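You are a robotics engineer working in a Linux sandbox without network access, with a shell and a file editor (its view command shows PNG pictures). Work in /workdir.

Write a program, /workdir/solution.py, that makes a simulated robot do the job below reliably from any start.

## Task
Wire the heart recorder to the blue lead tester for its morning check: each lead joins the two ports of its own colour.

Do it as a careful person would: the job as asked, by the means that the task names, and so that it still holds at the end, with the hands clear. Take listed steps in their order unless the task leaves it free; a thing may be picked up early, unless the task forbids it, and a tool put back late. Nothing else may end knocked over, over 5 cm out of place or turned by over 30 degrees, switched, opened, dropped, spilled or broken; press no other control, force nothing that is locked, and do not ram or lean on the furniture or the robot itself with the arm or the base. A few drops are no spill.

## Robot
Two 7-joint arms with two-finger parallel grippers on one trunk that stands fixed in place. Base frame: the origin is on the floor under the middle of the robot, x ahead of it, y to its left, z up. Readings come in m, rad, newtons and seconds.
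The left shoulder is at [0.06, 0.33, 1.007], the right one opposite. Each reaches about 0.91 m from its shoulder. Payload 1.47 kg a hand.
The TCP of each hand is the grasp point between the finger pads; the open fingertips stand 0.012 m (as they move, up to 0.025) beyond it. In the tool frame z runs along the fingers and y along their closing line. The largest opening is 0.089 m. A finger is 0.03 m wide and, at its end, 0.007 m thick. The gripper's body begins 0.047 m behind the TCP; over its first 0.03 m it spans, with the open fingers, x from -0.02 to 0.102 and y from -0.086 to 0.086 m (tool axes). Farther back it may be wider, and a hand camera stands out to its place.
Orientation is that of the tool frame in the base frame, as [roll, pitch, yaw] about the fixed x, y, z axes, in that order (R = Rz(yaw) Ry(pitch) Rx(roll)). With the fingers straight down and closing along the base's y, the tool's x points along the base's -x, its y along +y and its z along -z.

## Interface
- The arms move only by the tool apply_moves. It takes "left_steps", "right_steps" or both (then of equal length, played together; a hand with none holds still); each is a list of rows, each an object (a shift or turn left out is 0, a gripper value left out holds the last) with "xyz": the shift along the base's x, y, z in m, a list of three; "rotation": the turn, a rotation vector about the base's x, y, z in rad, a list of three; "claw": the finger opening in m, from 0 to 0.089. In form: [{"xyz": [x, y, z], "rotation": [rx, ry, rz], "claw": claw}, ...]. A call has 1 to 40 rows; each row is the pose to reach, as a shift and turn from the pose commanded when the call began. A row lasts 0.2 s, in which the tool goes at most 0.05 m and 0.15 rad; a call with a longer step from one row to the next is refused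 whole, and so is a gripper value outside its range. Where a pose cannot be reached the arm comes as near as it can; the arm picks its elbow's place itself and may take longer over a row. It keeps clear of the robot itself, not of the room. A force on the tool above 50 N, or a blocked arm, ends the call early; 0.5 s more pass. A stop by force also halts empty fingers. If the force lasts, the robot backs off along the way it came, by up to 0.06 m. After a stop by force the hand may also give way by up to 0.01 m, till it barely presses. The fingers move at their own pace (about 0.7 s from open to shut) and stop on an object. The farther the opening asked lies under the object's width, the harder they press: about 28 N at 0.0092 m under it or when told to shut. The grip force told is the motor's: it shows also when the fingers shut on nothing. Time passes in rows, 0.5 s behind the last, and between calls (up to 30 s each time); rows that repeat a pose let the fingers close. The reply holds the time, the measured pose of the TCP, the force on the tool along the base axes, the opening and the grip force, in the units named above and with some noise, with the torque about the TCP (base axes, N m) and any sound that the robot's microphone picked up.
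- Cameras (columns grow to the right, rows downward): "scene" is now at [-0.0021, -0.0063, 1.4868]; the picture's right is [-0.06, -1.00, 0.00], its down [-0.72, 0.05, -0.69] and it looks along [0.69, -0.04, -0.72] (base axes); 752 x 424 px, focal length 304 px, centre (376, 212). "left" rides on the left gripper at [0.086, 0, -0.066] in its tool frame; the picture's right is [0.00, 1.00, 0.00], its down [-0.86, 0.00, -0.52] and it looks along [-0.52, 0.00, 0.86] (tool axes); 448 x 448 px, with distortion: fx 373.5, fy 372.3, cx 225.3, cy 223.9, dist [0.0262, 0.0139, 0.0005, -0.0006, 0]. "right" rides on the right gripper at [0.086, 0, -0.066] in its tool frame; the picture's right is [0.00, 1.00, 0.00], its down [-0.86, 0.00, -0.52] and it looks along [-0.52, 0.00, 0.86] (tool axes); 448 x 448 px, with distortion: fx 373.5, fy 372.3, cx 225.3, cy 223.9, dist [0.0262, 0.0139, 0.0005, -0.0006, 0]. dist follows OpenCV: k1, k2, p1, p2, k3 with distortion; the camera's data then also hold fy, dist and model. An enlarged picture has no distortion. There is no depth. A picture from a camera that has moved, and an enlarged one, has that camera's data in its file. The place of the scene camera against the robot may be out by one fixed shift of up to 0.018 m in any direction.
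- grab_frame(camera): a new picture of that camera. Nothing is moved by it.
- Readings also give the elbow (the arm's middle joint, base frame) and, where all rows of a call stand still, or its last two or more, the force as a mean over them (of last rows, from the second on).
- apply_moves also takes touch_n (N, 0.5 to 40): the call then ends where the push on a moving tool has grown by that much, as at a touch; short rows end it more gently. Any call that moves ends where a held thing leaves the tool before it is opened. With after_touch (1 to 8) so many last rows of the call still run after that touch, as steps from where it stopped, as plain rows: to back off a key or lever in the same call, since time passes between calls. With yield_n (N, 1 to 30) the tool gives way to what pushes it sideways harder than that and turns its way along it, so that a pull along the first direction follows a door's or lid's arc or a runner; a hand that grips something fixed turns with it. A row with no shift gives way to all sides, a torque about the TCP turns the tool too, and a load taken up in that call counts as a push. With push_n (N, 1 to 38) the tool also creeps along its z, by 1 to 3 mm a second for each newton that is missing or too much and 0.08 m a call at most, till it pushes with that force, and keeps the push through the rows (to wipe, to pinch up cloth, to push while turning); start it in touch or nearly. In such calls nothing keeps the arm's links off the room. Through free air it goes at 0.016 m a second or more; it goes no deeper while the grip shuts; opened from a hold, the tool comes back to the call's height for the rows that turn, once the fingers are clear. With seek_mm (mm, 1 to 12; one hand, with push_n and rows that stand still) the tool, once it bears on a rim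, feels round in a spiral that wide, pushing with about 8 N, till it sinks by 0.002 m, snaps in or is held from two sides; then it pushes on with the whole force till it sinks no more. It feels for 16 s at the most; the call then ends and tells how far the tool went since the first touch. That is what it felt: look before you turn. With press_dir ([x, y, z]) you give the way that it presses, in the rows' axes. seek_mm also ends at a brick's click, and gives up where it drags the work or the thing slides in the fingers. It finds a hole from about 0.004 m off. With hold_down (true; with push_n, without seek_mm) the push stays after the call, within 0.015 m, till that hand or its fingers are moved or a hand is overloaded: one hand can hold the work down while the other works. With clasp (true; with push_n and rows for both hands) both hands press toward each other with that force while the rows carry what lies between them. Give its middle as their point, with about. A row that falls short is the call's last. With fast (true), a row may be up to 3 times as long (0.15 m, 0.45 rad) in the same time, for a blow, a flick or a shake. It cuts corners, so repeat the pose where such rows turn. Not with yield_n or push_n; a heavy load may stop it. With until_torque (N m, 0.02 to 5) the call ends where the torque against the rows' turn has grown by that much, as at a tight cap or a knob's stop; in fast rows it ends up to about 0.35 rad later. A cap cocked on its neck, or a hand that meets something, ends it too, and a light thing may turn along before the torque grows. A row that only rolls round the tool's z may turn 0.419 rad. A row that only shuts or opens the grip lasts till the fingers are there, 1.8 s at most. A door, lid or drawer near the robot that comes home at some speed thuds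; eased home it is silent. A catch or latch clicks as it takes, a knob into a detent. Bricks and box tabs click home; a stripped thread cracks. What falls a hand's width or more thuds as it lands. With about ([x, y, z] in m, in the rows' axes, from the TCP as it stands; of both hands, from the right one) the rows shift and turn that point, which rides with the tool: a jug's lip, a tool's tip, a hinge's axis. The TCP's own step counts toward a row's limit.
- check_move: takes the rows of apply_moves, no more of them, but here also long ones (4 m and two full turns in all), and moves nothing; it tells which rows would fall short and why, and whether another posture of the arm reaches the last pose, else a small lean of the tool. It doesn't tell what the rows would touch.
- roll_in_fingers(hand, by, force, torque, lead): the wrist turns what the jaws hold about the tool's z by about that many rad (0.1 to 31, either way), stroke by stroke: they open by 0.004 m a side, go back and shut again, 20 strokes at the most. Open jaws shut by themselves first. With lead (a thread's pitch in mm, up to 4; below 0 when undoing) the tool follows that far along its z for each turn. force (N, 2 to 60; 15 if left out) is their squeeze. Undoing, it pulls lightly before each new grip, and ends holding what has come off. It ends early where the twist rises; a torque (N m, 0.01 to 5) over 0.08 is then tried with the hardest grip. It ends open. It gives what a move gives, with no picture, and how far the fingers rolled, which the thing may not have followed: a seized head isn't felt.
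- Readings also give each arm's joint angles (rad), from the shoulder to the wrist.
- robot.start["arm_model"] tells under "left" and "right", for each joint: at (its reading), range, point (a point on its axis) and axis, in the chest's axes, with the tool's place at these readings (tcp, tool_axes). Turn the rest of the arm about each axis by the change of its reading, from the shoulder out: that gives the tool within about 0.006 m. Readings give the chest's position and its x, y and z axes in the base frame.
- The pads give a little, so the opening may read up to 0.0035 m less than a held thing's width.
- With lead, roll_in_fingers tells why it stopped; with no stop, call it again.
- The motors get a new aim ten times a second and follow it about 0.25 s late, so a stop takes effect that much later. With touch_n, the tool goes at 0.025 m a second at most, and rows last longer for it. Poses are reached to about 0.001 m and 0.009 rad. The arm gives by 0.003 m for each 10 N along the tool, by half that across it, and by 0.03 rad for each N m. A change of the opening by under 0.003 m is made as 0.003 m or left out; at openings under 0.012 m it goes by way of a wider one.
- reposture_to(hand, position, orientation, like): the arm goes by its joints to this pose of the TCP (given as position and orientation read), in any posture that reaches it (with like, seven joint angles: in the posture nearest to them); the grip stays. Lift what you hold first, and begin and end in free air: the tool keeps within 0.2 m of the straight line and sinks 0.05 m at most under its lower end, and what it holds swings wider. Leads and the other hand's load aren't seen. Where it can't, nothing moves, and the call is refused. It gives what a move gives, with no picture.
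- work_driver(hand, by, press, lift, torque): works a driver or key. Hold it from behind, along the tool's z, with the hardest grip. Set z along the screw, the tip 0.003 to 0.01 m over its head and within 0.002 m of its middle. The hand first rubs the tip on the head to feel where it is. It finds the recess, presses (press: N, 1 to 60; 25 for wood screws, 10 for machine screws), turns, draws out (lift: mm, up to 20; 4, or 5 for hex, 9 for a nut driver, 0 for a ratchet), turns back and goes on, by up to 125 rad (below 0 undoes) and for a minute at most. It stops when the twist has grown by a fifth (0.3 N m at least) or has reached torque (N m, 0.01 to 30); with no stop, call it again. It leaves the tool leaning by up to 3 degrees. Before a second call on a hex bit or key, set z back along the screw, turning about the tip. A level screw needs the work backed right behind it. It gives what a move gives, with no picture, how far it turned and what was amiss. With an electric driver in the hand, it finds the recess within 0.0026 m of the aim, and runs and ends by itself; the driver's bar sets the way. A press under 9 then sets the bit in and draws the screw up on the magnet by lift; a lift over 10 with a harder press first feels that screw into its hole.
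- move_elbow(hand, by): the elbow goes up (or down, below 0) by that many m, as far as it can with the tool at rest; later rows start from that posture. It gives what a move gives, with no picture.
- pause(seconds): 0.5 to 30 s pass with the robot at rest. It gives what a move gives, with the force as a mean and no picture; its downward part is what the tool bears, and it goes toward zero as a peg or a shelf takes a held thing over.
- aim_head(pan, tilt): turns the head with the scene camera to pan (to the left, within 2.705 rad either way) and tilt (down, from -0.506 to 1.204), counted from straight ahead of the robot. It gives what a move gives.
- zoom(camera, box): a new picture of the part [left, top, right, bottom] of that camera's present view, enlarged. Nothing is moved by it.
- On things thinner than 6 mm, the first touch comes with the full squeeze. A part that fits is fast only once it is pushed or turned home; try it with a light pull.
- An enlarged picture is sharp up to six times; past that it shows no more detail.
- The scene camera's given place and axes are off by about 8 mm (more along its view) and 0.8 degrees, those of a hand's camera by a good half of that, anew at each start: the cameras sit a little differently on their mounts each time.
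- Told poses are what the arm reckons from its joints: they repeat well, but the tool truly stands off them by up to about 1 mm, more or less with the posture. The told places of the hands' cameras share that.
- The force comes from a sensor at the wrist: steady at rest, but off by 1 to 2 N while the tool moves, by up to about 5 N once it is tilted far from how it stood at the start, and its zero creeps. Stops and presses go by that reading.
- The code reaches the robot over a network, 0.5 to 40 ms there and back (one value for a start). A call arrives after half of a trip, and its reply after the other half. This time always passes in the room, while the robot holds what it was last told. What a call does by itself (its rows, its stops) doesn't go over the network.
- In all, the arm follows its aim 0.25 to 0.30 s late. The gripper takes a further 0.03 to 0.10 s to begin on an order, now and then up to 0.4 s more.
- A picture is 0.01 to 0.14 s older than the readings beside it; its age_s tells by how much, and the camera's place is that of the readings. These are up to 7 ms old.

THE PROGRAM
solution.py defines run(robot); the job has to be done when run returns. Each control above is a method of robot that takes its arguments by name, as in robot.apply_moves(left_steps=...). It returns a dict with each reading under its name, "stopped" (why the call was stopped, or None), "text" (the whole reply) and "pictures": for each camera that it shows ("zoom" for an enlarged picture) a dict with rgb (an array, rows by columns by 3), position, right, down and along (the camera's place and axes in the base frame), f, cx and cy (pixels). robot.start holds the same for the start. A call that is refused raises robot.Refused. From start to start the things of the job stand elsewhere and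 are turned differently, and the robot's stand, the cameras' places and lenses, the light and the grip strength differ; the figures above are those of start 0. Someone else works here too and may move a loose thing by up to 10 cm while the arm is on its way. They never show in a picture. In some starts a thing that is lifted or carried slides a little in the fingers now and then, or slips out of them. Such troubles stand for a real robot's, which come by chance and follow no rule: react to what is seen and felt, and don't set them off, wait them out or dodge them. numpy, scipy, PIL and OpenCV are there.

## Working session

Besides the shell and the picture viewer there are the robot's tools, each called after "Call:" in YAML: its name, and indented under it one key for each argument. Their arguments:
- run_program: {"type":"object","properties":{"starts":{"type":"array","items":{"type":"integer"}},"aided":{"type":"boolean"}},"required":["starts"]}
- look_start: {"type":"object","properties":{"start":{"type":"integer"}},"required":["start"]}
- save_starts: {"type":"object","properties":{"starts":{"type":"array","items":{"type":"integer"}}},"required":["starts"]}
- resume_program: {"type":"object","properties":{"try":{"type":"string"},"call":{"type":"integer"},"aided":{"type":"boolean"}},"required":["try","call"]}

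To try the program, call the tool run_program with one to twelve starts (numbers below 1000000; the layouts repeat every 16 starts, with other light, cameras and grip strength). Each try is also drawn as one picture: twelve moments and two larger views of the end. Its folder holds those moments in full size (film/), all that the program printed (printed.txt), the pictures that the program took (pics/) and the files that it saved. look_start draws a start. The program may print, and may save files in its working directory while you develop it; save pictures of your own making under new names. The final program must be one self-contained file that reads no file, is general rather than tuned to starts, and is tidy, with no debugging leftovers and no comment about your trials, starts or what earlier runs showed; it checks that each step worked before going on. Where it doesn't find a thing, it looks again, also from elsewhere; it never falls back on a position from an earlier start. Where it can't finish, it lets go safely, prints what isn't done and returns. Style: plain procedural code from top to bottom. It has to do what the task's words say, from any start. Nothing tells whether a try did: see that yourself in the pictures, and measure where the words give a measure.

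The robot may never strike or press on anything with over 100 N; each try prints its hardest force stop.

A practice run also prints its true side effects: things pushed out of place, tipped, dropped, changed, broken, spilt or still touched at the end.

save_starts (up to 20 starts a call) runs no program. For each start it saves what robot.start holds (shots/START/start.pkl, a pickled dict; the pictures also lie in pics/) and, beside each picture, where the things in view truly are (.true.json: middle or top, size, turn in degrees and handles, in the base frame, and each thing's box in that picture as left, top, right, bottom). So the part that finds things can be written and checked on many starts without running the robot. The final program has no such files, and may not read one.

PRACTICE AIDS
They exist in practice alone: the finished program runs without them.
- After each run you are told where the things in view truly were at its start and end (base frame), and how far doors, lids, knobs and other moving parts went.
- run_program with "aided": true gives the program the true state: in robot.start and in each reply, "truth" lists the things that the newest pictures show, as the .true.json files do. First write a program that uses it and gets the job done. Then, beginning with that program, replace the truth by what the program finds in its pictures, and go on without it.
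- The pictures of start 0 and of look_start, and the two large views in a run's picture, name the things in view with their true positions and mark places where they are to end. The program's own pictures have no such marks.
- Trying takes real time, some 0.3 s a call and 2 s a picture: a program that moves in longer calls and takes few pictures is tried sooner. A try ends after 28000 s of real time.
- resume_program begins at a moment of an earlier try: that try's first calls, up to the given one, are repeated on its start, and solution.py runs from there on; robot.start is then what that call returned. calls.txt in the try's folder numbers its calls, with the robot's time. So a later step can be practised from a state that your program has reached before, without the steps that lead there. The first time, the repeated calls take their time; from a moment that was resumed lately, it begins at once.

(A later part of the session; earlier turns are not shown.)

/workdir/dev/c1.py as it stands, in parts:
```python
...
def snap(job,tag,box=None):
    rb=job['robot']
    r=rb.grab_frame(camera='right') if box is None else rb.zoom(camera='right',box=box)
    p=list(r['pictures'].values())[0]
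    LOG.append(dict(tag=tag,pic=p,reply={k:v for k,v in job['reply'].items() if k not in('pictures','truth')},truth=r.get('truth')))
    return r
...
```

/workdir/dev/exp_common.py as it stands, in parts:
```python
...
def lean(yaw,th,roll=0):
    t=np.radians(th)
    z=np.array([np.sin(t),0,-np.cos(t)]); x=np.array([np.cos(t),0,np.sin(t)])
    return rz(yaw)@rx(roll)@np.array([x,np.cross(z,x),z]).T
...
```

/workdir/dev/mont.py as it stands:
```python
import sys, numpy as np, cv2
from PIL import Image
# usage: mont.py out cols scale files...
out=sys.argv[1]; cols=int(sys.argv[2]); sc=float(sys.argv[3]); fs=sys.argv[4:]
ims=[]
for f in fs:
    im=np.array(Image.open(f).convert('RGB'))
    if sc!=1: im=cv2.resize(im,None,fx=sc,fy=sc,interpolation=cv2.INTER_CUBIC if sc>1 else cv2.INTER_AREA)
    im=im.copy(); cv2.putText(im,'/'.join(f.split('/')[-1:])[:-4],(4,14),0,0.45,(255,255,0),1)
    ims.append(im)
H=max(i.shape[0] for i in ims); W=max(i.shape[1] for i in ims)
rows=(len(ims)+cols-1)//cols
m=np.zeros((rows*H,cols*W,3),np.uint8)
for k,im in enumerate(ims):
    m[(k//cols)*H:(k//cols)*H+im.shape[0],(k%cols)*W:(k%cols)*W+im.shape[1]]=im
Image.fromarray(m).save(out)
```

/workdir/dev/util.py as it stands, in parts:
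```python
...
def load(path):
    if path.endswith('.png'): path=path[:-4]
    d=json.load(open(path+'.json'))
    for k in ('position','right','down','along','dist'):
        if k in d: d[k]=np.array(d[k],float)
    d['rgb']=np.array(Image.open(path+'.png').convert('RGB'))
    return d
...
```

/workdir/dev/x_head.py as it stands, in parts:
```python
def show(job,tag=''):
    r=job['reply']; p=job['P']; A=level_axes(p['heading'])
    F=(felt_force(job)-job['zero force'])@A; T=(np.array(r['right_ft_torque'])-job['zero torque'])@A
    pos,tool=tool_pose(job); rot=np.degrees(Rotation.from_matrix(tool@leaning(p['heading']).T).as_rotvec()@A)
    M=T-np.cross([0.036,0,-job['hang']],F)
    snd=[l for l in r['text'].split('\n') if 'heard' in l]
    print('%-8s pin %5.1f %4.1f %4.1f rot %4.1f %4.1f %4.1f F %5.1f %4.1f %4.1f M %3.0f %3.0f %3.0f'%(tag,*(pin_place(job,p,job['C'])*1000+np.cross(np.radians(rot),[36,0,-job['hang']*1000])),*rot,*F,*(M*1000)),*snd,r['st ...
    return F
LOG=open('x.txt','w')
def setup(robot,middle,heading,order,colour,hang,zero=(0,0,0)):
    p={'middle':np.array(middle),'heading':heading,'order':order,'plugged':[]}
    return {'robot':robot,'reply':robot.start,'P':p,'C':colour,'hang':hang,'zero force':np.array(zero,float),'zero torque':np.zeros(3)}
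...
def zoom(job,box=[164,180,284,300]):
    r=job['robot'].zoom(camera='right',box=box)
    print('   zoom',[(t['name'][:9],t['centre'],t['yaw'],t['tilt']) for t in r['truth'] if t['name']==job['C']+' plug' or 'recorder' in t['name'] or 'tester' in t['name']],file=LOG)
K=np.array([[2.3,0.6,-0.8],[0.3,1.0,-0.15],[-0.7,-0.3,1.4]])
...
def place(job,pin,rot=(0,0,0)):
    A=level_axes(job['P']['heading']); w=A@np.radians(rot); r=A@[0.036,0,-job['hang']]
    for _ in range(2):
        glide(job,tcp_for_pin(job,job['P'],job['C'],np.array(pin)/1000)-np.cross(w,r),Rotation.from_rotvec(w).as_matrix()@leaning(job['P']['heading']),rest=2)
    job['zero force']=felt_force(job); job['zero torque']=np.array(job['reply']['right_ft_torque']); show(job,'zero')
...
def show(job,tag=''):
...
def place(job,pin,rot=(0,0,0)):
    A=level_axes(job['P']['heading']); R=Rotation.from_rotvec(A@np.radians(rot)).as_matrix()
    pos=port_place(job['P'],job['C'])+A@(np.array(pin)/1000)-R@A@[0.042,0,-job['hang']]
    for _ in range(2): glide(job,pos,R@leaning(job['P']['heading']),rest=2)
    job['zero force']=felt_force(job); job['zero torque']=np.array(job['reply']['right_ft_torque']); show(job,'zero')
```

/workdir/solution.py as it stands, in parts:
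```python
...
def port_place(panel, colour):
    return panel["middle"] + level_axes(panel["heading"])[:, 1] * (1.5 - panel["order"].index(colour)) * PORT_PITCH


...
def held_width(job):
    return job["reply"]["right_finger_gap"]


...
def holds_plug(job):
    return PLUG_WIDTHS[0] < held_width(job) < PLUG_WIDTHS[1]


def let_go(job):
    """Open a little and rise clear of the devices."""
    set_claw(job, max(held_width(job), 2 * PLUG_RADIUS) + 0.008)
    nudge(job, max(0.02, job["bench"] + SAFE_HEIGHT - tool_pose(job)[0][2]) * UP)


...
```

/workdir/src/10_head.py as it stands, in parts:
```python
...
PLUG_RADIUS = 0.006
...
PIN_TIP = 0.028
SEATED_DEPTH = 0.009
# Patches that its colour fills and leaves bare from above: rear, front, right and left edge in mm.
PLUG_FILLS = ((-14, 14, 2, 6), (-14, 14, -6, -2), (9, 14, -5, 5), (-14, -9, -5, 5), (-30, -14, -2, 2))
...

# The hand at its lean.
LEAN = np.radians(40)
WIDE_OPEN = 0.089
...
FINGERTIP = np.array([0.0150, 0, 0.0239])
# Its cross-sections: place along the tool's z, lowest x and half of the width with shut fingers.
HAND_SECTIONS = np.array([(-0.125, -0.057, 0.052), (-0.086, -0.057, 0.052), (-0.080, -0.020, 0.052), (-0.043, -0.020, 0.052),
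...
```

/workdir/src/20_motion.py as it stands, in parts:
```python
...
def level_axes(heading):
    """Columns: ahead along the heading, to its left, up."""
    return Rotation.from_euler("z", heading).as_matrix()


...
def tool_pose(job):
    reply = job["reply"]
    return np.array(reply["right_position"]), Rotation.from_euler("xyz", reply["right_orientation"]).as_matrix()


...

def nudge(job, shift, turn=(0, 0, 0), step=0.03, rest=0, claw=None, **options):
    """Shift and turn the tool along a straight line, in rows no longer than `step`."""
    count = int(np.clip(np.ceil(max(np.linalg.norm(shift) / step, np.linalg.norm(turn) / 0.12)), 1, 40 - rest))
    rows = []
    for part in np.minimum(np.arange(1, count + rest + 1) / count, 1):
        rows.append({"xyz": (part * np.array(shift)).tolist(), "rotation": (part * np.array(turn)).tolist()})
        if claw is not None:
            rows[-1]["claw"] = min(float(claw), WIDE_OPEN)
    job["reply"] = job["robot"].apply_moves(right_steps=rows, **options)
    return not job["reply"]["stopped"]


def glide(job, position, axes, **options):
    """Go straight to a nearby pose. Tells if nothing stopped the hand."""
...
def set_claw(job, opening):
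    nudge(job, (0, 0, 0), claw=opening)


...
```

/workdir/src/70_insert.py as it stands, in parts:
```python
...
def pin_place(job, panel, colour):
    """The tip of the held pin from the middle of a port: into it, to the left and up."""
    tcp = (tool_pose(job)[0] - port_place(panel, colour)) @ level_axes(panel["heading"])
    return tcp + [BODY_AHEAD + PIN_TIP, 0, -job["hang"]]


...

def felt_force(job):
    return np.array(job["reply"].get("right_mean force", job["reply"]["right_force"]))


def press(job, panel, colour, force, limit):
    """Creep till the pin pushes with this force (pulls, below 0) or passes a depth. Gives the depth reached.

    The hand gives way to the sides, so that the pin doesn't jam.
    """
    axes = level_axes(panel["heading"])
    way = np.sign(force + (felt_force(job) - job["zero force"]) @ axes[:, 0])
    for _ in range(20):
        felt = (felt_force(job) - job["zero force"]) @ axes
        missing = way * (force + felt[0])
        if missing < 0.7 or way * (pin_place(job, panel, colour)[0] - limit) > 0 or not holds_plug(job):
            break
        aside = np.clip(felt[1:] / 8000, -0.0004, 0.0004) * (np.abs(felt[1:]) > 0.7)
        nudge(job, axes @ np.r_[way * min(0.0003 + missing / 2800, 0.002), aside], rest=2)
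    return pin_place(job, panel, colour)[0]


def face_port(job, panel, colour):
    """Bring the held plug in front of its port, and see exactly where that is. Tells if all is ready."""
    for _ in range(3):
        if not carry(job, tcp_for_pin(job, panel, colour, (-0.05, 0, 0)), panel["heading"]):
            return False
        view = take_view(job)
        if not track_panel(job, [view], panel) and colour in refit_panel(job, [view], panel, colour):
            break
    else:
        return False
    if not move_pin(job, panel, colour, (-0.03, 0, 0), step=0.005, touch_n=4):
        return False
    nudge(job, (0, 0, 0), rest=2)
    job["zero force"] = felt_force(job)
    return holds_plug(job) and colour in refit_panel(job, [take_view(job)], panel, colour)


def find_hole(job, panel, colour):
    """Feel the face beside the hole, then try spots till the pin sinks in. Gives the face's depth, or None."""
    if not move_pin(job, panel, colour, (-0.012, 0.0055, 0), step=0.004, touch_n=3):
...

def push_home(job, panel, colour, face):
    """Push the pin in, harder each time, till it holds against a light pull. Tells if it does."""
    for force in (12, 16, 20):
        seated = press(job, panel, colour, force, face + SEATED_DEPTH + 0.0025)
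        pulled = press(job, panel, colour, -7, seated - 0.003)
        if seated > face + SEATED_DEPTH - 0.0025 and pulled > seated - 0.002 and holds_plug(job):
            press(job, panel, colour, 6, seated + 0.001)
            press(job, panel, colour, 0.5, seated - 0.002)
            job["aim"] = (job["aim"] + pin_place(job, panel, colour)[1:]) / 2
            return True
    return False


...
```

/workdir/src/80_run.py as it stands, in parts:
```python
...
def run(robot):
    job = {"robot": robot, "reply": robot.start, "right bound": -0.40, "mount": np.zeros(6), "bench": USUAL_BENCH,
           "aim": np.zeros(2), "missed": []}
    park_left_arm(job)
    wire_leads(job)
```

View /workdir/dev/a.png

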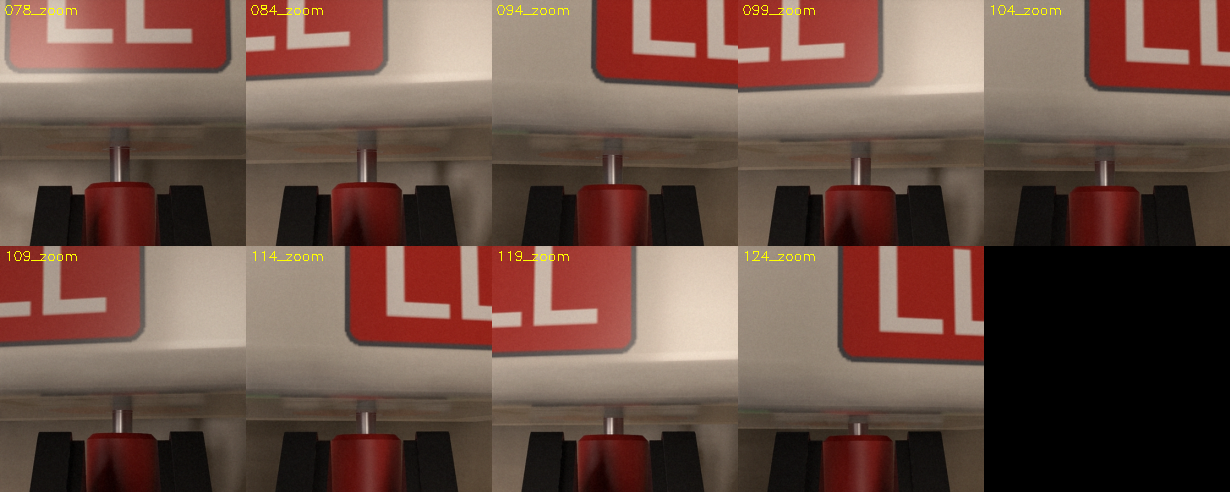

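```bash
cd /workdir; cat src/30_camera.py src/40_panels.py src/50_plugs.py; grep -n "heard" -B3 -A3 runs/020_start2/calls.txt | head -20
```

```text
# ---------------------------------------------------------------- the hand's camera

def view_from(picture):
    """A picture as logarithms of its colours, with its camera's data."""
    return {"log": np.log(picture["rgb"].astype(np.float32) + 6), "position": np.array(picture["position"]),
            "axes": np.array([picture["right"], picture["down"], picture["along"]]).T,
            "focal": np.array([picture["f"], picture.get("fy", picture["f"])]),
            "centre": np.array([picture["cx"], picture["cy"]]) - 0.5, "dist": picture.get("dist", np.zeros(5))}


def take_view(job, box=None):
    if box is None:
        return view_from(job["robot"].grab_frame(camera="right")["pictures"]["right"])
    return view_from(job["robot"].zoom(camera="right", box=box)["pictures"]["zoom"])


def project(mount, view, points):
    """Pixels of points. `mount` is how the camera sits off its told place: a shift and a turn in its axes."""
    turn = Rotation.from_rotvec(mount[3:]).as_matrix()
    local = (points - view["position"] - view["axes"] @ mount[:3]) @ (view["axes"] @ turn)
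    x, y = np.moveaxis(local[..., :2] / np.maximum(local[..., 2:], 1e-3), -1, 0)
    k1, k2, p1, p2, _ = view["dist"]
    square = np.minimum(x * x + y * y, 2)
    gain = 1 + square * (k1 + k2 * square) + 2 * (p1 * y + p2 * x)
    return np.stack([x * gain + p2 * square, y * gain + p1 * square], -1) * view["focal"] + view["centre"]


def colours_at(job, view, points):
    """Log colours seen at a 2-D array of points; NaN outside the picture."""
    pixels = project(job["mount"], view, points).astype(np.float32)
    return cv2.remap(view["log"], pixels, None, cv2.INTER_LINEAR, borderValue=(np.nan,) * 3)


def grid(origin, first, second):
    """The points origin + first[i] + second[j]."""
    return origin + first[:, None] + second[None, :]


def steps(direction, reach, step):
    """Evenly spaced shifts along a direction, to either side of zero."""
    count = round(reach / step)
    return np.outer(np.arange(-count, count + 1) * step, direction)


def outline_scores(job, view, centres, outline, margin):
    """For each place of a grid and each colour, up to 1: how well a patch of that colour has this outline.

    The outline is a list of points from its centre, each with the direction out of the patch.
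    """
    total = np.zeros(centres.shape[:2] + (len(COLOURS),), np.float32)
    for point, outward in outline:
        inner, outer = (colours_at(job, view, centres + point + way * margin * outward) for way in (-1, 1))
        total += np.tanh(np.nan_to_num(inner - outer) @ TINTS)
    return total / len(outline)


def fit_outline(job, view, centre, plane, reach, outline, colour):
    """Slide an outline in a plane onto a patch of that colour. Gives its centre and its score."""
    for reach, step, margin in ((reach, 0.001, 0.0018), (0.002, 0.00025, 0.001)):
        centres = grid(centre, steps(plane[0], reach, step), steps(plane[1], reach, step))
        scores = outline_scores(job, view, centres, outline, margin)[..., COLOURS.index(colour)]
        if scores.max() < 0.05:
            return centre, 0
        near = np.linalg.norm(centres - centres.reshape(-1, 3)[scores.argmax()], axis=-1) < 2 * margin
        weights = np.maximum(scores - 0.85 * scores.max(), 0) * near
        centre = np.tensordot(weights, centres, 2) / weights.sum()
    return centre, scores.max()


def fingertip_sighting(job, view):
    """Where the tips of the shut fingers are, and the pixel at which they show."""
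    position, tool = tool_pose(job)
    right, down, _ = view["axes"].T
    outline = [(side * 0.0065 * right + back * down, side * right) for side in (-1, 1) for back in (0.002, 0.003, 0.004)]
    outline += [(side * across * right, -down) for side in (-1, 1) for across in (0.003, 0.004, 0.005)]
    seen, _ = fit_outline(job, view, position + tool @ FINGERTIP, (right, down), 0.016, outline, "black")
    return view, position + tool @ FINGERTIP, project(job["mount"], view, seen)


# ---------------------------------------------------------------- finding the ports

def disc_outline(heading, count):
    angles = (np.arange(count) + 0.5) * 2 * np.pi / count
    spokes = [level_axes(heading) @ [0, np.cos(angle), np.sin(angle)] for angle in angles]
    return [(DISC_RADIUS * spoke, spoke) for spoke in spokes]


def port_place(panel, colour):
    return panel["middle"] + level_axes(panel["heading"])[:, 1] * (1.5 - panel["order"].index(colour)) * PORT_PITCH


def search_panels(job, views, middle, reach, headings, orders):
    """Rows of four discs, in one of these orders of colours, around a place: the best first."""
    found = []
    for heading in headings:
        ahead, left, _ = level_axes(heading).T
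        centres = grid(middle, steps(ahead, reach[0], 0.0015), steps(-left, reach[1] + 1.5 * PORT_PITCH, PORT_PITCH / 14))
        scores = np.max([outline_scores(job, view, centres, disc_outline(heading, 8), 0.003) for view in views], axis=0)
        width = scores.shape[1] - 3 * 14
        for order in orders:
            rows = np.mean([scores[:, 14 * slot:14 * slot + width, COLOURS.index(colour)]
                            for slot, colour in enumerate(order)], axis=0)
            for _ in range(2):
                i, j = np.unravel_index(rows.argmax(), rows.shape)
                found.append({"score": rows[i, j], "middle": centres[i, j + 21], "heading": heading, "order": order})
                rows[:, max(0, j - 50):j + 50] = -1
    return sorted(found, key=lambda panel: -panel["score"])


def disc_sightings(job, view, panel):
    """The pixel of each of the panel's discs that shows clearly, by its colour."""
    plane = (UP, level_axes(panel["heading"])[:, 1])
    outline = disc_outline(panel["heading"], 32)
    fits = {colour: fit_outline(job, view, port_place(panel, colour), plane, 0.009, outline, colour) for colour in COLOURS}
    return {colour: project(job["mount"], view, centre) for colour, (centre, score) in fits.items() if score > 0.3}


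def moved_panel(panel, change):
    return dict(panel, middle=panel["middle"] + [change[0], change[1], 0], heading=panel["heading"] + change[2])


def calibrate(job, views, fingertips):
    """Fit the camera's mount, the ports' height and both panels to all that the views show."""
    discs = [(view, number, colour, pixel) for view in views for number, panel in enumerate(job["panels"])
             for colour, pixel in disc_sightings(job, view, panel).items()]

    def misfit(unknown):
        mount, rise = unknown[:6], unknown[6] * UP
        panels = [moved_panel(panel, change) for panel, change in zip(job["panels"], unknown[7:].reshape(-1, 3))]
        errors = [project(mount, view, port_place(panels[number], colour) + rise) - pixel
                  for view, number, colour, pixel in discs]
        errors += [3 * (project(mount, view, place) - pixel) for view, place, pixel in fingertips]
        return np.concatenate(errors + [mount[:3] / 0.004, mount[3:] / 0.008])

    unknown = least_squares(misfit, np.r_[job["mount"], np.zeros(7)], loss="soft_l1", x_scale=0.001).x
    job["mount"] = unknown[:6]
    job["bench"] += unknown[6]
    for panel, change in zip(job["panels"], unknown[7:].reshape(-1, 3)):
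        panel.update(moved_panel(panel, change))
        panel["middle"][2] += unknown[6]


def refit_panel(job, views, panel, colour=None):
    """Follow a small shift of the panel, minding one port above all. Tells the colours of the discs seen."""
    discs = [(view, name, pixel) for view in views for name, pixel in disc_sightings(job, view, panel).items()]

    def misfit(change):
        errors = [(project(job["mount"], view, port_place(moved_panel(panel, change), name)) - pixel)
                  * (5 if name == colour else 0.5) for view, name, pixel in discs]
        return np.concatenate(errors + [change / [0.02, 0.02, 0.02]])

    panel.update(moved_panel(panel, least_squares(misfit, np.zeros(3), loss="soft_l1", x_scale=0.001).x))
    return [name for _, name, _ in discs]


def track_panel(job, views, panel):
    """Search around the panel's last place, and follow it if it has been moved. Tells if it had."""
    headings = panel["heading"] + np.radians(np.arange(-20, 21, 5))
    best = search_panels(job, views, panel["middle"], (0.11, 0.11), headings, [panel["order"]])[0]
    same = search_panels(job, views, panel["middle"], (0.003, 0.003), [panel["heading"]], [panel["order"]])[0]
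    if best["score"] < max(0.45, same["score"] + 0.12):
        return False
    panel.update(best)
    refit_panel(job, views, panel)
    return True


def find_panels(job):
    """Look over the bench for both rows of ports, look at each from near and calibrate. Tells if both were found."""
    headings, orders = np.radians(np.arange(-32, 33, 4)), list(itertools.permutations(COLOURS))
    views, panels, fingertips = [], [], []
    for stations in (((0.51, -0.27), (0.51, -0.13), (0.51, 0.01)), ((0.58, 0.15), (0.58, -0.06), (0.58, -0.27)),
                     ((0.42, -0.27), (0.42, -0.06), (0.42, 0.15))):
        views += [take_view(job) for x, y in stations if swing(job, np.array([x, y, job["bench"] + 0.25]), leaning(0))]
        if views:
            found = search_panels(job, views, np.array([0.72, -0.1, job["bench"] + PORT_HEIGHT]), (0.15, 0.4), headings, orders)
            panels = [found[0], next(panel for panel in found if abs(panel["middle"][1] - found[0]["middle"][1]) > 0.16)]
            if panels[1]["score"] > 0.55:
                break
    else:
        return False
    job["panels"] = sorted(panels, key=lambda panel: -panel["middle"][1])
    job["right bound"] = min(job["right bound"], job["panels"][1]["middle"][1] - 1.5 * PORT_PITCH - 0.13)
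    set_claw(job, 0)
    blueness = []
    for panel in job["panels"]:
        axes = level_axes(panel["heading"])
        swing(job, panel["middle"] + axes @ [-0.14, 0, 0.10], leaning(panel["heading"]))
        views.append(take_view(job))
        fingertips.append(fingertip_sighting(job, views[-1]))
        panel.update(search_panels(job, views[-1:], panel["middle"], (0.11, 0.11), headings, orders)[0], plugged=[])
        rim = colours_at(job, views[-1], grid(panel["middle"] + 0.040 * UP, steps(UP, 0.003, 0.001), steps(axes[:, 1], 0.08, 0.002)))
        blueness.append(np.nanmedian(rim[..., 2] - rim[..., 0]))
    for panel, blue in zip(job["panels"], blueness):
        panel["name"], panel["size"] = ("tester", TESTER_SIZE) if blue == max(blueness) else ("recorder", RECORDER_SIZE)
    calibrate(job, views, fingertips)
    return all(panel["score"] > 0.55 for panel in job["panels"])

# ---------------------------------------------------------------- finding the plugs

def obstacles(job):
    """The devices and the plugs in their ports, each as an origin, level axes and a box in them."""
    boxes = []
    for panel in job["panels"]:
        axes = level_axes(panel["heading"])
        low = np.array([0, -panel["size"][1] / 2, -PORT_HEIGHT])
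        boxes.append((panel["middle"], axes, low, low + panel["size"]))
        for colour in panel["plugged"]:
            boxes.append((port_place(panel, colour), axes, np.array([-0.05, -0.007, -0.007]), np.array([0, 0.007, 0.007])))
    return boxes


def bench_map(job, view, middle, reach, step):
    """The bench from above, at the height of a lying plug: how much of each lead's colour it shows where."""
    origin = np.r_[middle[:2], job["bench"] + PLUG_RADIUS]
    points = grid(origin, steps([1, 0, 0], reach[0], step), steps([0, 1, 0], reach[1], step))
    colours = colours_at(job, view, points)
    pixels = project(job["mount"], view, points)
    behind_fingers = (pixels[..., 1] > 280) & (np.abs(pixels[..., 0] - view["centre"][0]) > 120)
    hidden = (behind_fingers | np.isnan(colours[..., 0])).astype(np.uint8)
    for place, axes, low, high in obstacles(job):
        corners = place + np.array(list(itertools.product(*zip(low, high)))) @ axes.T
        outline = cv2.convexHull(project(job["mount"], view, corners).astype(np.int32))
        shape = cv2.fillConvexPoly(np.zeros(view["log"].shape[:2], np.uint8), outline, 1)
        hidden |= cv2.remap(shape, pixels.astype(np.float32), None, cv2.INTER_NEAREST)
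    seen = hidden == 0
    seen[[0, -1]] = seen[:, [0, -1]] = False
    colours[~seen] = np.median(colours[seen], axis=0) if seen.any() else 0
    coarse = cv2.resize(colours, None, fx=step / 0.003, fy=step / 0.003, interpolation=cv2.INTER_AREA)
    ground = cv2.resize(cv2.medianBlur((coarse * 45).astype(np.uint8), 17) / np.float32(45), seen.shape[::-1])
    red, green, blue = np.moveaxis(colours - ground, -1, 0)
    plain = np.clip(1.4 - 3 * np.abs(red - green), 0, 1)
    shares = [(red - green - 0.1) / 0.5, (green - red - 0.1) / 0.5,
              plain * np.minimum((-blue - 0.03) / 0.12, (0.8 * blue - red - 0.15) / 0.2),
              plain * np.minimum((blue + 0.08) / 0.12, (1.1 * blue - red - 0.02) / 0.15)]
    shares = np.clip(np.stack(shares, -1), 0, 1) * seen[..., None]
    return {"view": view, "points": points, "step": step, "seen": seen, "shares": shares.astype(np.float32),
            "clutter": np.where(seen, shares.max(-1), 0.2).astype(np.float32)}


def plug_parts(heading, step):
    """Masks about the middle of a plug's body: those that its colour fills, and those that it leaves bare."""
    ahead, left, _ = level_axes(heading).T
    points = grid(0, steps([1, 0, 0], 0.036, step), steps([0, 1, 0], 0.036, step))
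    along, across = points @ ahead, points @ left

    def masks(boxes):
        rear, front, right, left = np.array(boxes).T[..., None, None] / 1000
        depth = np.minimum.reduce([along - rear, front - along, across - right, left - across])
        inside = np.clip(depth / step + 0.5, 0, 1).astype(np.float32)
        return inside / inside.sum((1, 2), keepdims=True)

    return masks(PLUG_FILLS), masks(PLUG_LEAVES)


def find_plugs(bench, colours):
    """The plugs on a map of the bench: colour, middle of the body, heading of the pin and a score up to 1."""
    headings = np.radians(np.arange(-180, 180, 5))
    parts = [plug_parts(heading, bench["step"]) for heading in headings]
    plugs = []
    for colour in colours:
        share = bench["shares"][..., COLOURS.index(colour)]
        fits = np.array([cv2.filter2D(share, -1, filled.mean(0) - bare.mean(0)) for filled, bare in parts])
        for _ in range(6):
            turn, i, j = np.unravel_index(fits.argmax(), fits.shape)
            if fits.max() < 0.15:
                break
            distance = np.linalg.norm(bench["points"] - bench["points"][i, j], axis=-1)
            turns = (turn + np.arange(-3, 4)) % len(headings)
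            weights = np.maximum(fits[turns][:, distance < 0.004] / fits.max() - 0.8, 0)
            weights /= weights.sum()
            patch = cv2.getRectSubPix(share, parts[0][0].shape[1:], (float(j), float(i)))
            filled, bare = (np.tensordot(masks, patch, 2) for masks in parts[turn])
            plugs.append({"colour": colour, "middle": weights.sum(0) @ bench["points"][distance < 0.004],
                          "heading": headings[turn] + weights.sum(1) @ np.radians(np.arange(-15, 16, 5)),
                          "score": (filled.min() - bare.max()) / (0.3 + 0.7 * filled.max()), "bench": bench})
            if not bench["seen"][distance < 0.019].all():
                plugs[-1]["score"] /= 2
            fits[:, distance < 0.02] = 0
    return [plug for plug in plugs if plug["score"] > 0.1]


def survey(job, stations):
    """Look down on the bench in front of the devices, from each station: a shift from the row of ports.

    Follows the devices and gives a map for each picture.
    """
    set_claw(job, WIDE_OPEN)
    left, right = (panel["middle"] for panel in job["panels"])
    middle = np.array([min(left[0], right[0]), (left[1] + right[1]) / 2, job["bench"]])
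    places = sorted((middle + station for station in stations), key=lambda place: np.linalg.norm(place - tool_pose(job)[0]))
    views = [take_view(job) for place in places if travel(job, place, 0)]
    for panel in job["panels"] if views else []:
        track_panel(job, views, panel)
    return [bench_map(job, view, view["position"] + [0.08, 0, 0], (0.16, 0.24), 0.0015) for view in views]


def open_panels(job, colour):
    return [panel for panel in job["panels"] if colour not in panel["plugged"]]


def loose_plugs(job, benches):
    """The likeliest plugs on these maps, no more of a colour than it has open ports."""
    colours = [colour for colour in COLOURS if open_panels(job, colour)]
    plugs = []
    for plug in sorted((plug for bench in benches for plug in find_plugs(bench, colours)), key=lambda plug: -plug["score"]):
        alike = [other for other in plugs if other["colour"] == plug["colour"]]
        if (plug["score"] > 0.2 and len(alike) < len(open_panels(job, plug["colour"]))
                and all(np.linalg.norm(other["middle"] - plug["middle"]) > 0.025 for other in alike)):
            plugs.append(plug)
    return plugs


def look_closely(job, plug):
    """Find a plug again from just above it, trying several sides against glare. None if it isn't there."""
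    heading = np.clip(plug["heading"], -np.pi / 2, np.pi / 2)
    best = {"score": 0.25}
    for shift in ((-0.035, 0, 0.125), (0.02, 0, 0.125), (-0.035, 0.06, 0.135), (-0.035, -0.06, 0.135)):
        if not travel(job, plug["middle"] + level_axes(heading) @ shift, heading):
            continue
        bench = bench_map(job, take_view(job), plug["middle"], (0.09, 0.09), 0.001)
        best = max([best] + find_plugs(bench, [plug["colour"]]), key=lambda found: found["score"])
        if best["score"] > 0.45:
            break
    return best if "middle" in best else None
```

```bash
cd /workdir; python3 - <<'EOF'
import re
p='src/20_motion.py'; s=open(p).read()
s=s.replace('''def nudge(job, shift''','''def play(job, rows, **options):
    """Move the right hand through these rows, listening for a snap. Tells if nothing stopped it."""
    job["reply"] = job["robot"].apply_moves(right_steps=rows, **options)
    job["snapped"] |= "snap" in job["reply"]["text"]
    return not job["reply"]["stopped"]


def nudge(job, shift''')
s=s.replace('''    job["reply"] = job["robot"].apply_moves(right_steps=rows, **options)
    return not job["reply"]["stopped"]


def glide''','''    return play(job, rows, **options)


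def glide''')
open(p,'w').write(s)
p='src/10_head.py'; s=open(p).read()
s=s.replace('SEATED_DEPTH = 0.009\n','')
s=s.replace('''# Its cross-sections''','''# The force that grows on a blocked hand for each m that it is told to go: ahead, to the left and up.
STIFFNESS = np.array([[2400, 400, -800], [200, 1100, -100], [-700, -200, 1400]])
# Its cross-sections''')
s=s.replace('''
# The hand at its lean.''','''
# A push that doesn't shove the tester along, and the twist under which a tight pin still goes in with it.
PUSH = 11.5
TWIST = np.radians(18)

# The hand at its lean.''')
open(p,'w').write(s)
p='src/80_run.py'; s=open(p).read()
s=s.replace('"missed": []}','"missed": [], "snapped": False}')
open(p,'w').write(s)

p='src/70_insert.py'; s=open(p).read()
a=s.index('def felt_force'); b=s.index('def face_port')
s=s[:a]+'''def felt_force(job):
    return np.array(job["reply"].get("right_mean force", job["reply"]["right_force"]))


def push_felt(job, panel):
    return (job["zero force"] - felt_force(job)) @ level_axes(panel["heading"])[:, 0]


def shift_for(job, panel, force, most=4):
    """The shift that brings the pin's push up to `most` N nearer to this force, and frees it of side loads."""
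    axes = level_axes(panel["heading"])
    aside = (felt_force(job) - job["zero force"]) @ axes[:, 1:]
    return axes @ np.linalg.solve(STIFFNESS, np.r_[np.clip(force - push_felt(job, panel), -most, most), 0.7 * aside])


def press(job, panel, colour, force, limit):
    """Creep on till the pin pushes with this force, passes a depth or snaps home. Gives the depth reached."""
    for _ in range(10):
        if push_felt(job, panel) > force - 0.8 or pin_place(job, panel, colour)[0] > limit or job["snapped"] or not holds_plug(job):
            break
        nudge(job, shift_for(job, panel, force + 0.5), rest=2)
    return pin_place(job, panel, colour)[0]


def ease_off(job, panel):
    nudge(job, shift_for(job, panel, 0, most=30), step=0.003, rest=2)


def twist(job, panel, colour):
    """Twist the plug to and fro about its pin, pushing it on all the while."""
    ahead = level_axes(panel["heading"])[:, 0]
    shift = shift_for(job, panel, PUSH)
    parts = np.minimum(np.arange(1, 41) / 38, 1)
    turns = TWIST * np.sin(2 * np.pi * parts) * np.minimum(1, 4 * np.sin(np.pi * parts))
    rows = [{"xyz": (min(1, 8 * part) * shift + 0.0012 * part * ahead).tolist(), "rotation": (turn * ahead).tolist()}
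            for part, turn in zip(parts, turns)]
    play(job, rows, about=(port_place(panel, colour) - tool_pose(job)[0]).tolist())


def work_in(job, panel, colour, limit, twists):
    """Push the pin on, twisting it where it sticks, till it passes a depth or snaps home. Gives the depth reached."""
    press(job, panel, colour, PUSH, limit)
    for _ in range(twists):
        if job["snapped"] or pin_place(job, panel, colour)[0] > limit or not holds_plug(job):
            break
        twist(job, panel, colour)
    return pin_place(job, panel, colour)[0]


'''+s[b:]
a=s.index('def push_home')
s=s[:a]+'''def regrip(job, panel, shift):
    """Leave the plug in its port and take it again, shifted: ahead, to the left and up."""
    ease_off(job, panel)
    set_claw(job, 2 * PLUG_RADIUS + 0.007)
    nudge(job, level_axes(panel["heading"]) @ shift, rest=2)
    job["zero force"] = felt_force(job)
    nudge(job, (0, 0, 0), claw=0)
    nudge(job, (0, 0, 0), rest=2)


def push_home(job, panel, colour, face):
    """Work the pin in till the plug snaps home. Tells if it did.

    Once the port holds the plug, the hand takes it deeper and farther back, clear of the face.
    """
    if work_in(job, panel, colour, face + 0.006, 2) < face + 0.0055:
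        return False
    job["aim"] = (job["aim"] + pin_place(job, panel, colour)[1:]) / 2
    for lower in (0.009, 0, 0):
        if not job["snapped"]:
            regrip(job, panel, [min(0.002 - pin_place(job, panel, colour)[0], -0.004), 0, -lower])
            work_in(job, panel, colour, 0.0125, 6)
    return job["snapped"]


def plug_in(job, panel, colour):
    """Put the held plug into its port and let go. Where that fails, back off with it. Tells if it is in."""
    if not face_port(job, panel, colour):
        return False
    job["snapped"] = False
    face = find_hole(job, panel, colour)
    if face is not None and push_home(job, panel, colour, face):
        panel["plugged"].append(colour)
        ease_off(job, panel)
        let_go(job)
        return True
    nudge(job, -0.03 * level_axes(panel["heading"])[:, 0], step=0.004)
    return False
'''
open(p,'w').write(s)
EOF
python3 - <<'EOF'
import pickle
j=pickle.load(open('/workdir/runs/015_start2/job.pkl','rb'))
print(j.keys()); print(j['mount'].tolist(), j['bench'], j['right bound'])
EOF
cat > dev/x9.py <<'EOF'
_play=play
def play(job,rows,**k):
    r=_play(job,rows,**k); show(job,'twist' if 'about' in k else 'gap%.1f'%(held_width(job)*1000) if 'claw' in rows[0] else '')
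    if 'about' in k: zoom(job)
    return r
def run(robot):
    job=setup(robot,[0.703,-0.1394,0.7823],0.0304,('white','black','green','red'),'red',0.0231)
    job.update(snapped=False,aim=np.zeros(2),bench=0.7403)
    place(job,(-40,0,0.2))
    P=job['P']={'middle':np.array([0.72216,-0.36270,0.78231]),'heading':-0.18238,'order':('black','white','red','green')}
    job['C']='black'
    place(job,(-30,0,0))
    face=find_hole(job,P,'black'); print('face',face,file=LOG)
    job['C']='black'
    print('home',push_home(job,P,'black',face),file=LOG)
    zoom(job); print(job['reply'].keys(),file=LOG)
    ease_off(job,P); let_go(job); zoom(job)
    LOG.close()
EOF
sed -i "s/if t\['name'\]==job\['C'\]+' plug'/if 'red plug' in t['name']/" dev/x_head.py
cat src/[1-7]*.py dev/x_head.py dev/x9.py > solution.py
```

```text
dict_keys(['right bound', 'mount', 'bench', 'aim', 'missed', 'panels', 'hang', 'zero force'])
[-0.0004434362294769874, 0.0002987454477822568, -0.005358256905359475, 0.009447773391527681, 0.013480125418357573, 0.0038089352433445783] 0.740312321676556 -0.5497848240803982
```

Call:
resume_program:
  try: "015_start2"
  call: 51
  aided: true

```text
start 2: the program ran to its end; ended at 142 s after 35 calls; force stops 0; side effects: none; picture: runs/024_start2/film.png
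truly, at the start (base frame, m): green lead middle [0.669, -0.386, 0.742]; green plug middle [0.669, -0.19, 0.746], turned 6.0 degrees; green plug middle [0.669, -0.582, 0.746], turned 6.0 degrees; white lead middle [0.56, -0.229, 0.742]; white plug middle [0.542, -0.034, 0.746], turned 11.0 degrees; white plug middle [0.578, -0.424, 0.746], turned 11.0 degrees; red lead middle [0.633, -0.307, 0.743]; red plug middle [0.63, -0.111, 0.746], turned 4.0 degrees; red plug middle [0.632, -0.503, 0.746], turned 5.0 degrees; black lead middle [0.622, -0.192, 0.742]; black plug middle [0.595, 0.002, 0.746], turned 14.0 degrees; black plug middle [0.649, -0.386, 0.746], turned 15.0 degrees; round tape measure middle [0.6, 0.08, 0.749], turned -90.0 degrees; rounds card middle [0.645, 0.179, 0.797], turned -180.0 degrees; thick memo pad middle [0.695, 0.073, 0.748], turned -87.0 degrees; small ward tablet middle [0.645, 0.255, 0.802], turned -180.0 degrees
truly, at the end (base frame, m): green lead middle [0.669, -0.386, 0.742]; green plug middle [0.669, -0.19, 0.746], turned 6.0 degrees; white lead middle [0.549, -0.231, 0.742]; white plug middle [0.542, -0.034, 0.746], turned 21.0 degrees; white plug middle [0.559, -0.428, 0.746], turned -171.0 degrees; red lead middle [0.604, -0.391, 0.75]; red plug middle [0.721, -0.297, 0.782], turned 80.0 degrees; black lead middle [0.622, -0.192, 0.742]; black plug middle [0.595, 0.002, 0.746], turned 14.0 degrees; black plug middle [0.649, -0.386, 0.746], turned 15.0 degrees; lead tester middle [0.79, -0.373, 0.783], turned -100.0 degrees; heart recorder middle [0.821, -0.134, 0.783], turned -88.0 degrees; thick memo pad middle [0.695, 0.073, 0.748], turned -87.0 degrees; round tape measure middle [0.6, 0.08, 0.749], turned -90.0 degrees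; orange clipboard pen flap middle [0.587, 0.46, 0.793], turned to 90.0 degrees (shut 0.0, open 91.0)
truly, parts that move: orange clipboard pen flap turns from 0 (shut) to 91 (open) degrees: 90 at the start, 90 to 90 on the way, 90 at the end
```

```bash
cd /workdir; cut -c1-330 runs/024_start2/x.txt; python3 dev/mont.py dev/a.png 5 0.55 runs/024_start2/pics/*zoom.png
```

```text
         pin -40.0 -0.3  0.6 rot -0.0 -0.4 -0.0 F   2.5 -1.3  0.4 M 190 406 177 
         pin -40.1 -0.2  0.3 rot  0.2  0.1 -0.0 F   2.6 -1.3  0.3 M 189 368 177 
zero     pin -40.1 -0.2  0.3 rot  0.2  0.1 -0.0 F   0.0  0.0  0.0 M   0   0   0 
         pin -29.7  0.7  0.5 rot  0.1  0.1  0.3 F  -0.1  0.1 -0.3 M -10 -36 -75 
         pin -29.7 -0.4 -0.7 rot  0.1  0.1 -0.2 F  -0.3  0.2 -0.3 M -29 -50 -87 
zero     pin -29.7 -0.4 -0.7 rot  0.1  0.1 -0.2 F   0.0  0.0  0.0 M   0   0   0 
         pin -12.1  5.5  1.1 rot  0.0 -0.4 -0.2 F   0.0  0.1  0.1 M -15  23 -23 
         pin  -1.0  5.7 -0.8 rot -0.1 -0.1  0.3 F  -0.1 -0.1  0.0 M   5 -22  12 stopped in row 11 (right hand): the force on the tool changed by as much as was asked; the commanded pose now lies on the row's line, as far along as the tool got
         pin  -0.9  5.7 -0.8 rot  0.0  0.2  0.4 F  -4.0  1.2  0.2 M -32  -5 -23 
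         pin  -3.5  5.5  0.6 rot -0.0 -0.1  0.4 F  -0.3  0.1 -0.3 M -15 -59 -14 
         pin  -3.6 -0.4 -0.5 rot -0.0  0.4 -0.3 F  -0.1  0.3  0.1 M -47  -5 -42 
         pin  -0.2  0.0  0.6 rot -0.1 -0.1  0.2 F  -0.1  0.2 -0.1 M -31 -30 -48 
         pin   1.5 -0.1  0.7 rot -0.1  0.0  0.3 F  -0.7  0.2 -0.9 M -47  14 -38 
         pin   2.5 -0.0  0.9 rot -0.1  0.1  0.3 F  -2.8  0.0 -1.6 M -17 -33 -22 
face -0.0008692208467748486
         pin   3.1  0.0  1.0 rot -0.0  0.2  0.5 F  -4.5  0.3 -1.3 M   0 -17 -11 
         pin   3.9  0.1  1.1 rot -0.0  0.3  0.5 F  -6.5  0.5 -0.6 M   0 -18 -10 
         pin   6.6  0.1  0.8 rot -0.1  0.3  0.3 F  -5.3  0.1 -0.9 M  -9  -4  -4 
         pin   6.6  0.2  1.2 rot  0.0 -0.2  0.4 F   1.5  0.5 -1.4 M  -8 -27  -6 
gap19.2  pin   5.5  0.5  0.1 rot  0.0 -0.2  0.4 F   0.4  0.2  0.1 M -39  36 -36 
         pin   0.6 -0.4 -7.8 rot  0.0 -0.2  0.4 F  -0.2  0.1  0.1 M -44   2 -34 
gap12.4  pin   0.9 -0.5 -8.5 rot  0.0 -0.3  0.4 F  -0.1  0.2  0.3 M -22  -6  -7 
         pin   0.9 -0.5 -8.5 rot  0.0 -0.3  0.4 F  -0.1  0.5  0.4 M -15 -21   3 
         pin   0.9 -0.6 -8.5 rot -0.1  0.0  0.2 F  -4.0  0.2  0.5 M -21 -49  -9 
         pin   1.0 -0.3 -8.5 rot -0.1  0.3  0.4 F  -7.6  0.1  0.3 M -17 -88 -25 
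         pin   1.6 -0.3 -8.7 rot -0.2  0.5  0.3 F -10.3  0.1  0.5 M -26 -98 -15 
         pin   2.0 -0.1 -8.7 rot -0.2  0.7  0.4 F -11.9  0.1 -0.2 M  -1 -124  -5 
twist    pin   3.4  0.3 -8.5 rot -0.4  0.5  0.2 F -10.2  0.1 -0.7 M -11 -114  -4 
   zoom [('red plug', [0.717, -0.296, 0.782], 92.0, 89), ('lead test', [0.79, -0.374, 0.783], -100.0, 0), ('heart rec', [0.821, -0.134, 0.783], -88.0, 0)]
twist    pin   5.6  0.3 -8.7 rot -0.2  0.5  0.4 F  -8.7  1.1 -1.3 M -63 -95 -50 
   zoom [('red plug', [0.719, -0.297, 0.782], 92.0, 89), ('lead test', [0.79, -0.374, 0.783], -100.0, 0), ('heart rec', [0.821, -0.134, 0.783], -88.0, 0)]
twist    pin   7.4  0.8 -8.6 rot -0.5  0.4  0.1 F -10.8  0.9 -0.8 M -50 -124 -42 heard: snap 
   zoom [('red plug', [0.721, -0.297, 0.782], 89.0, 89), ('lead test', [0.79, -0.373, 0.783], -100.0, 0), ('heart rec', [0.821, -0.134, 0.783], -88.0, 0)]
home True
   zoom [('red plug', [0.721, -0.297, 0.782], 89.0, 89), ('lead test', [0.79, -0.373, 0.783], -100.0, 0), ('heart rec', [0.821, -0.134, 0.783], -88.0, 0)]
dict_keys(['stopped', 'text', 'time_s', 'left_position', 'left_orientation', 'left_force', 'left_mean force', 'left_ft_torque', 'left_finger_gap', 'left_gripper_force', 'left_joint angles', 'left_elbow', 'right_position', 'right_orientation', 'right_force', 'right_mean force', 'right_ft_torque', 'right_finger_gap', 'right_grippe
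         pin   7.5  0.9 -8.5 rot -0.3 -0.2 -0.1 F   0.1 -0.7  0.1 M -47 125 -75 
gap20.0  pin   7.7  1.1 -7.4 rot -0.3 -0.2  0.4 F  -0.1 -0.3 -0.7 M   1 -49   2 
         pin   7.8  0.9 64.6 rot -0.3 -0.2  0.4 F  -0.0  0.1  0.0 M -38 -27 -34 
   zoom [('red plug', [0.721, -0.297, 0.782], 80.0, 90), ('lead test', [0.79, -0.373, 0.783], -100.0, 0), ('heart rec', [0.821, -0.134, 0.783], -88.0, 0)]
```

View /workdir/dev/a.png

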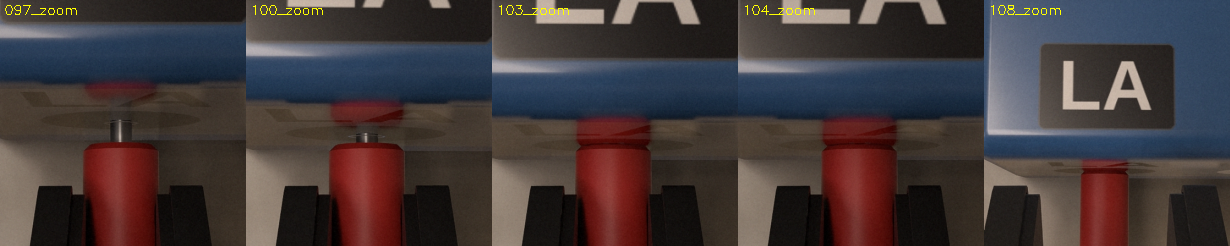

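```bash
cd /workdir; ls runs/015_start2/pics | grep png | tr '\n' ' '; echo; ls runs/015_start2/film; grep -n "pic \|next_plug\|loose_plugs" runs/015_start2/log.txt | cut -c1-100 | tail -20; python3 dev/mont.py dev/a.png 5 0.6 $(ls runs/015_start2/pics/*right.png | sed -n '7,16p;34,43p')
```

```text
000_left.png 000_right.png 000_scene.png 004_right.png 006_right.png 008_right.png 012_right.png 014_right.png 018_right.png 020_right.png 024_right.png 035_right.png 037_right.png 039_right.png 043_right.png 059_right.png 063_right.png 137_right.png 139_right.png 142_right.png 147_right.png 162_right.png 165_right.png 203_right.png 205_right.png 207_right.png 211_right.png 223_right.png 226_right.png 277_right.png 280_right.png 283_right.png 287_right.png 300_right.png 303_right.png 357_right.png 359_right.png 361_right.png 366_right.png 378_right.png 382_right.png 438_right.png 440_right.png 442_right.png 445_right.png 458_right.png 461_right.png 494_right.png 497_right.png 500_right.png 502_right.png 514_right.png 517_right.png 563_right.png 565_right.png 567_right.png 570_right.png 572_right.png 575_right.png 577_right.png 581_right.png 
00_0s.png
01_29s.png
02_71s.png
03_93s.png
04_130s.png
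05_167s.png
06_236s.png
07_295s.png
08_408s.png
09_506s.png
10_658s.png
11_693s.png
307:  pic 448
309:  pic 450
311:  pic 453
314:= loose_plugs [{colour:white, middle:[0.5424, -0.0328, 0.7463], heading:1.4259, score:0.4440}, {
315:= next_plug [{colour:white, middle:[0.5424, -0.0328, 0.7463], heading:1.4259, score:0.4440}, Fal
318:    pic 455
329:      pic 467
332:      pic 470
354:  pic 514
356:  pic 516
358:  pic 518
361:= loose_plugs [{colour:green, middle:[0.6852, -0.1642, 0.7463], heading:0.8131, score:0.3825}]
362:= next_plug None
364:  pic 521
366:  pic 523
368:  pic 526
370:  pic 528
372:  pic 531
375:= loose_plugs [{colour:green, middle:[0.6848, -0.1638, 0.7463], heading:0.8184, score:0.7322}]
376:= next_plug None
```

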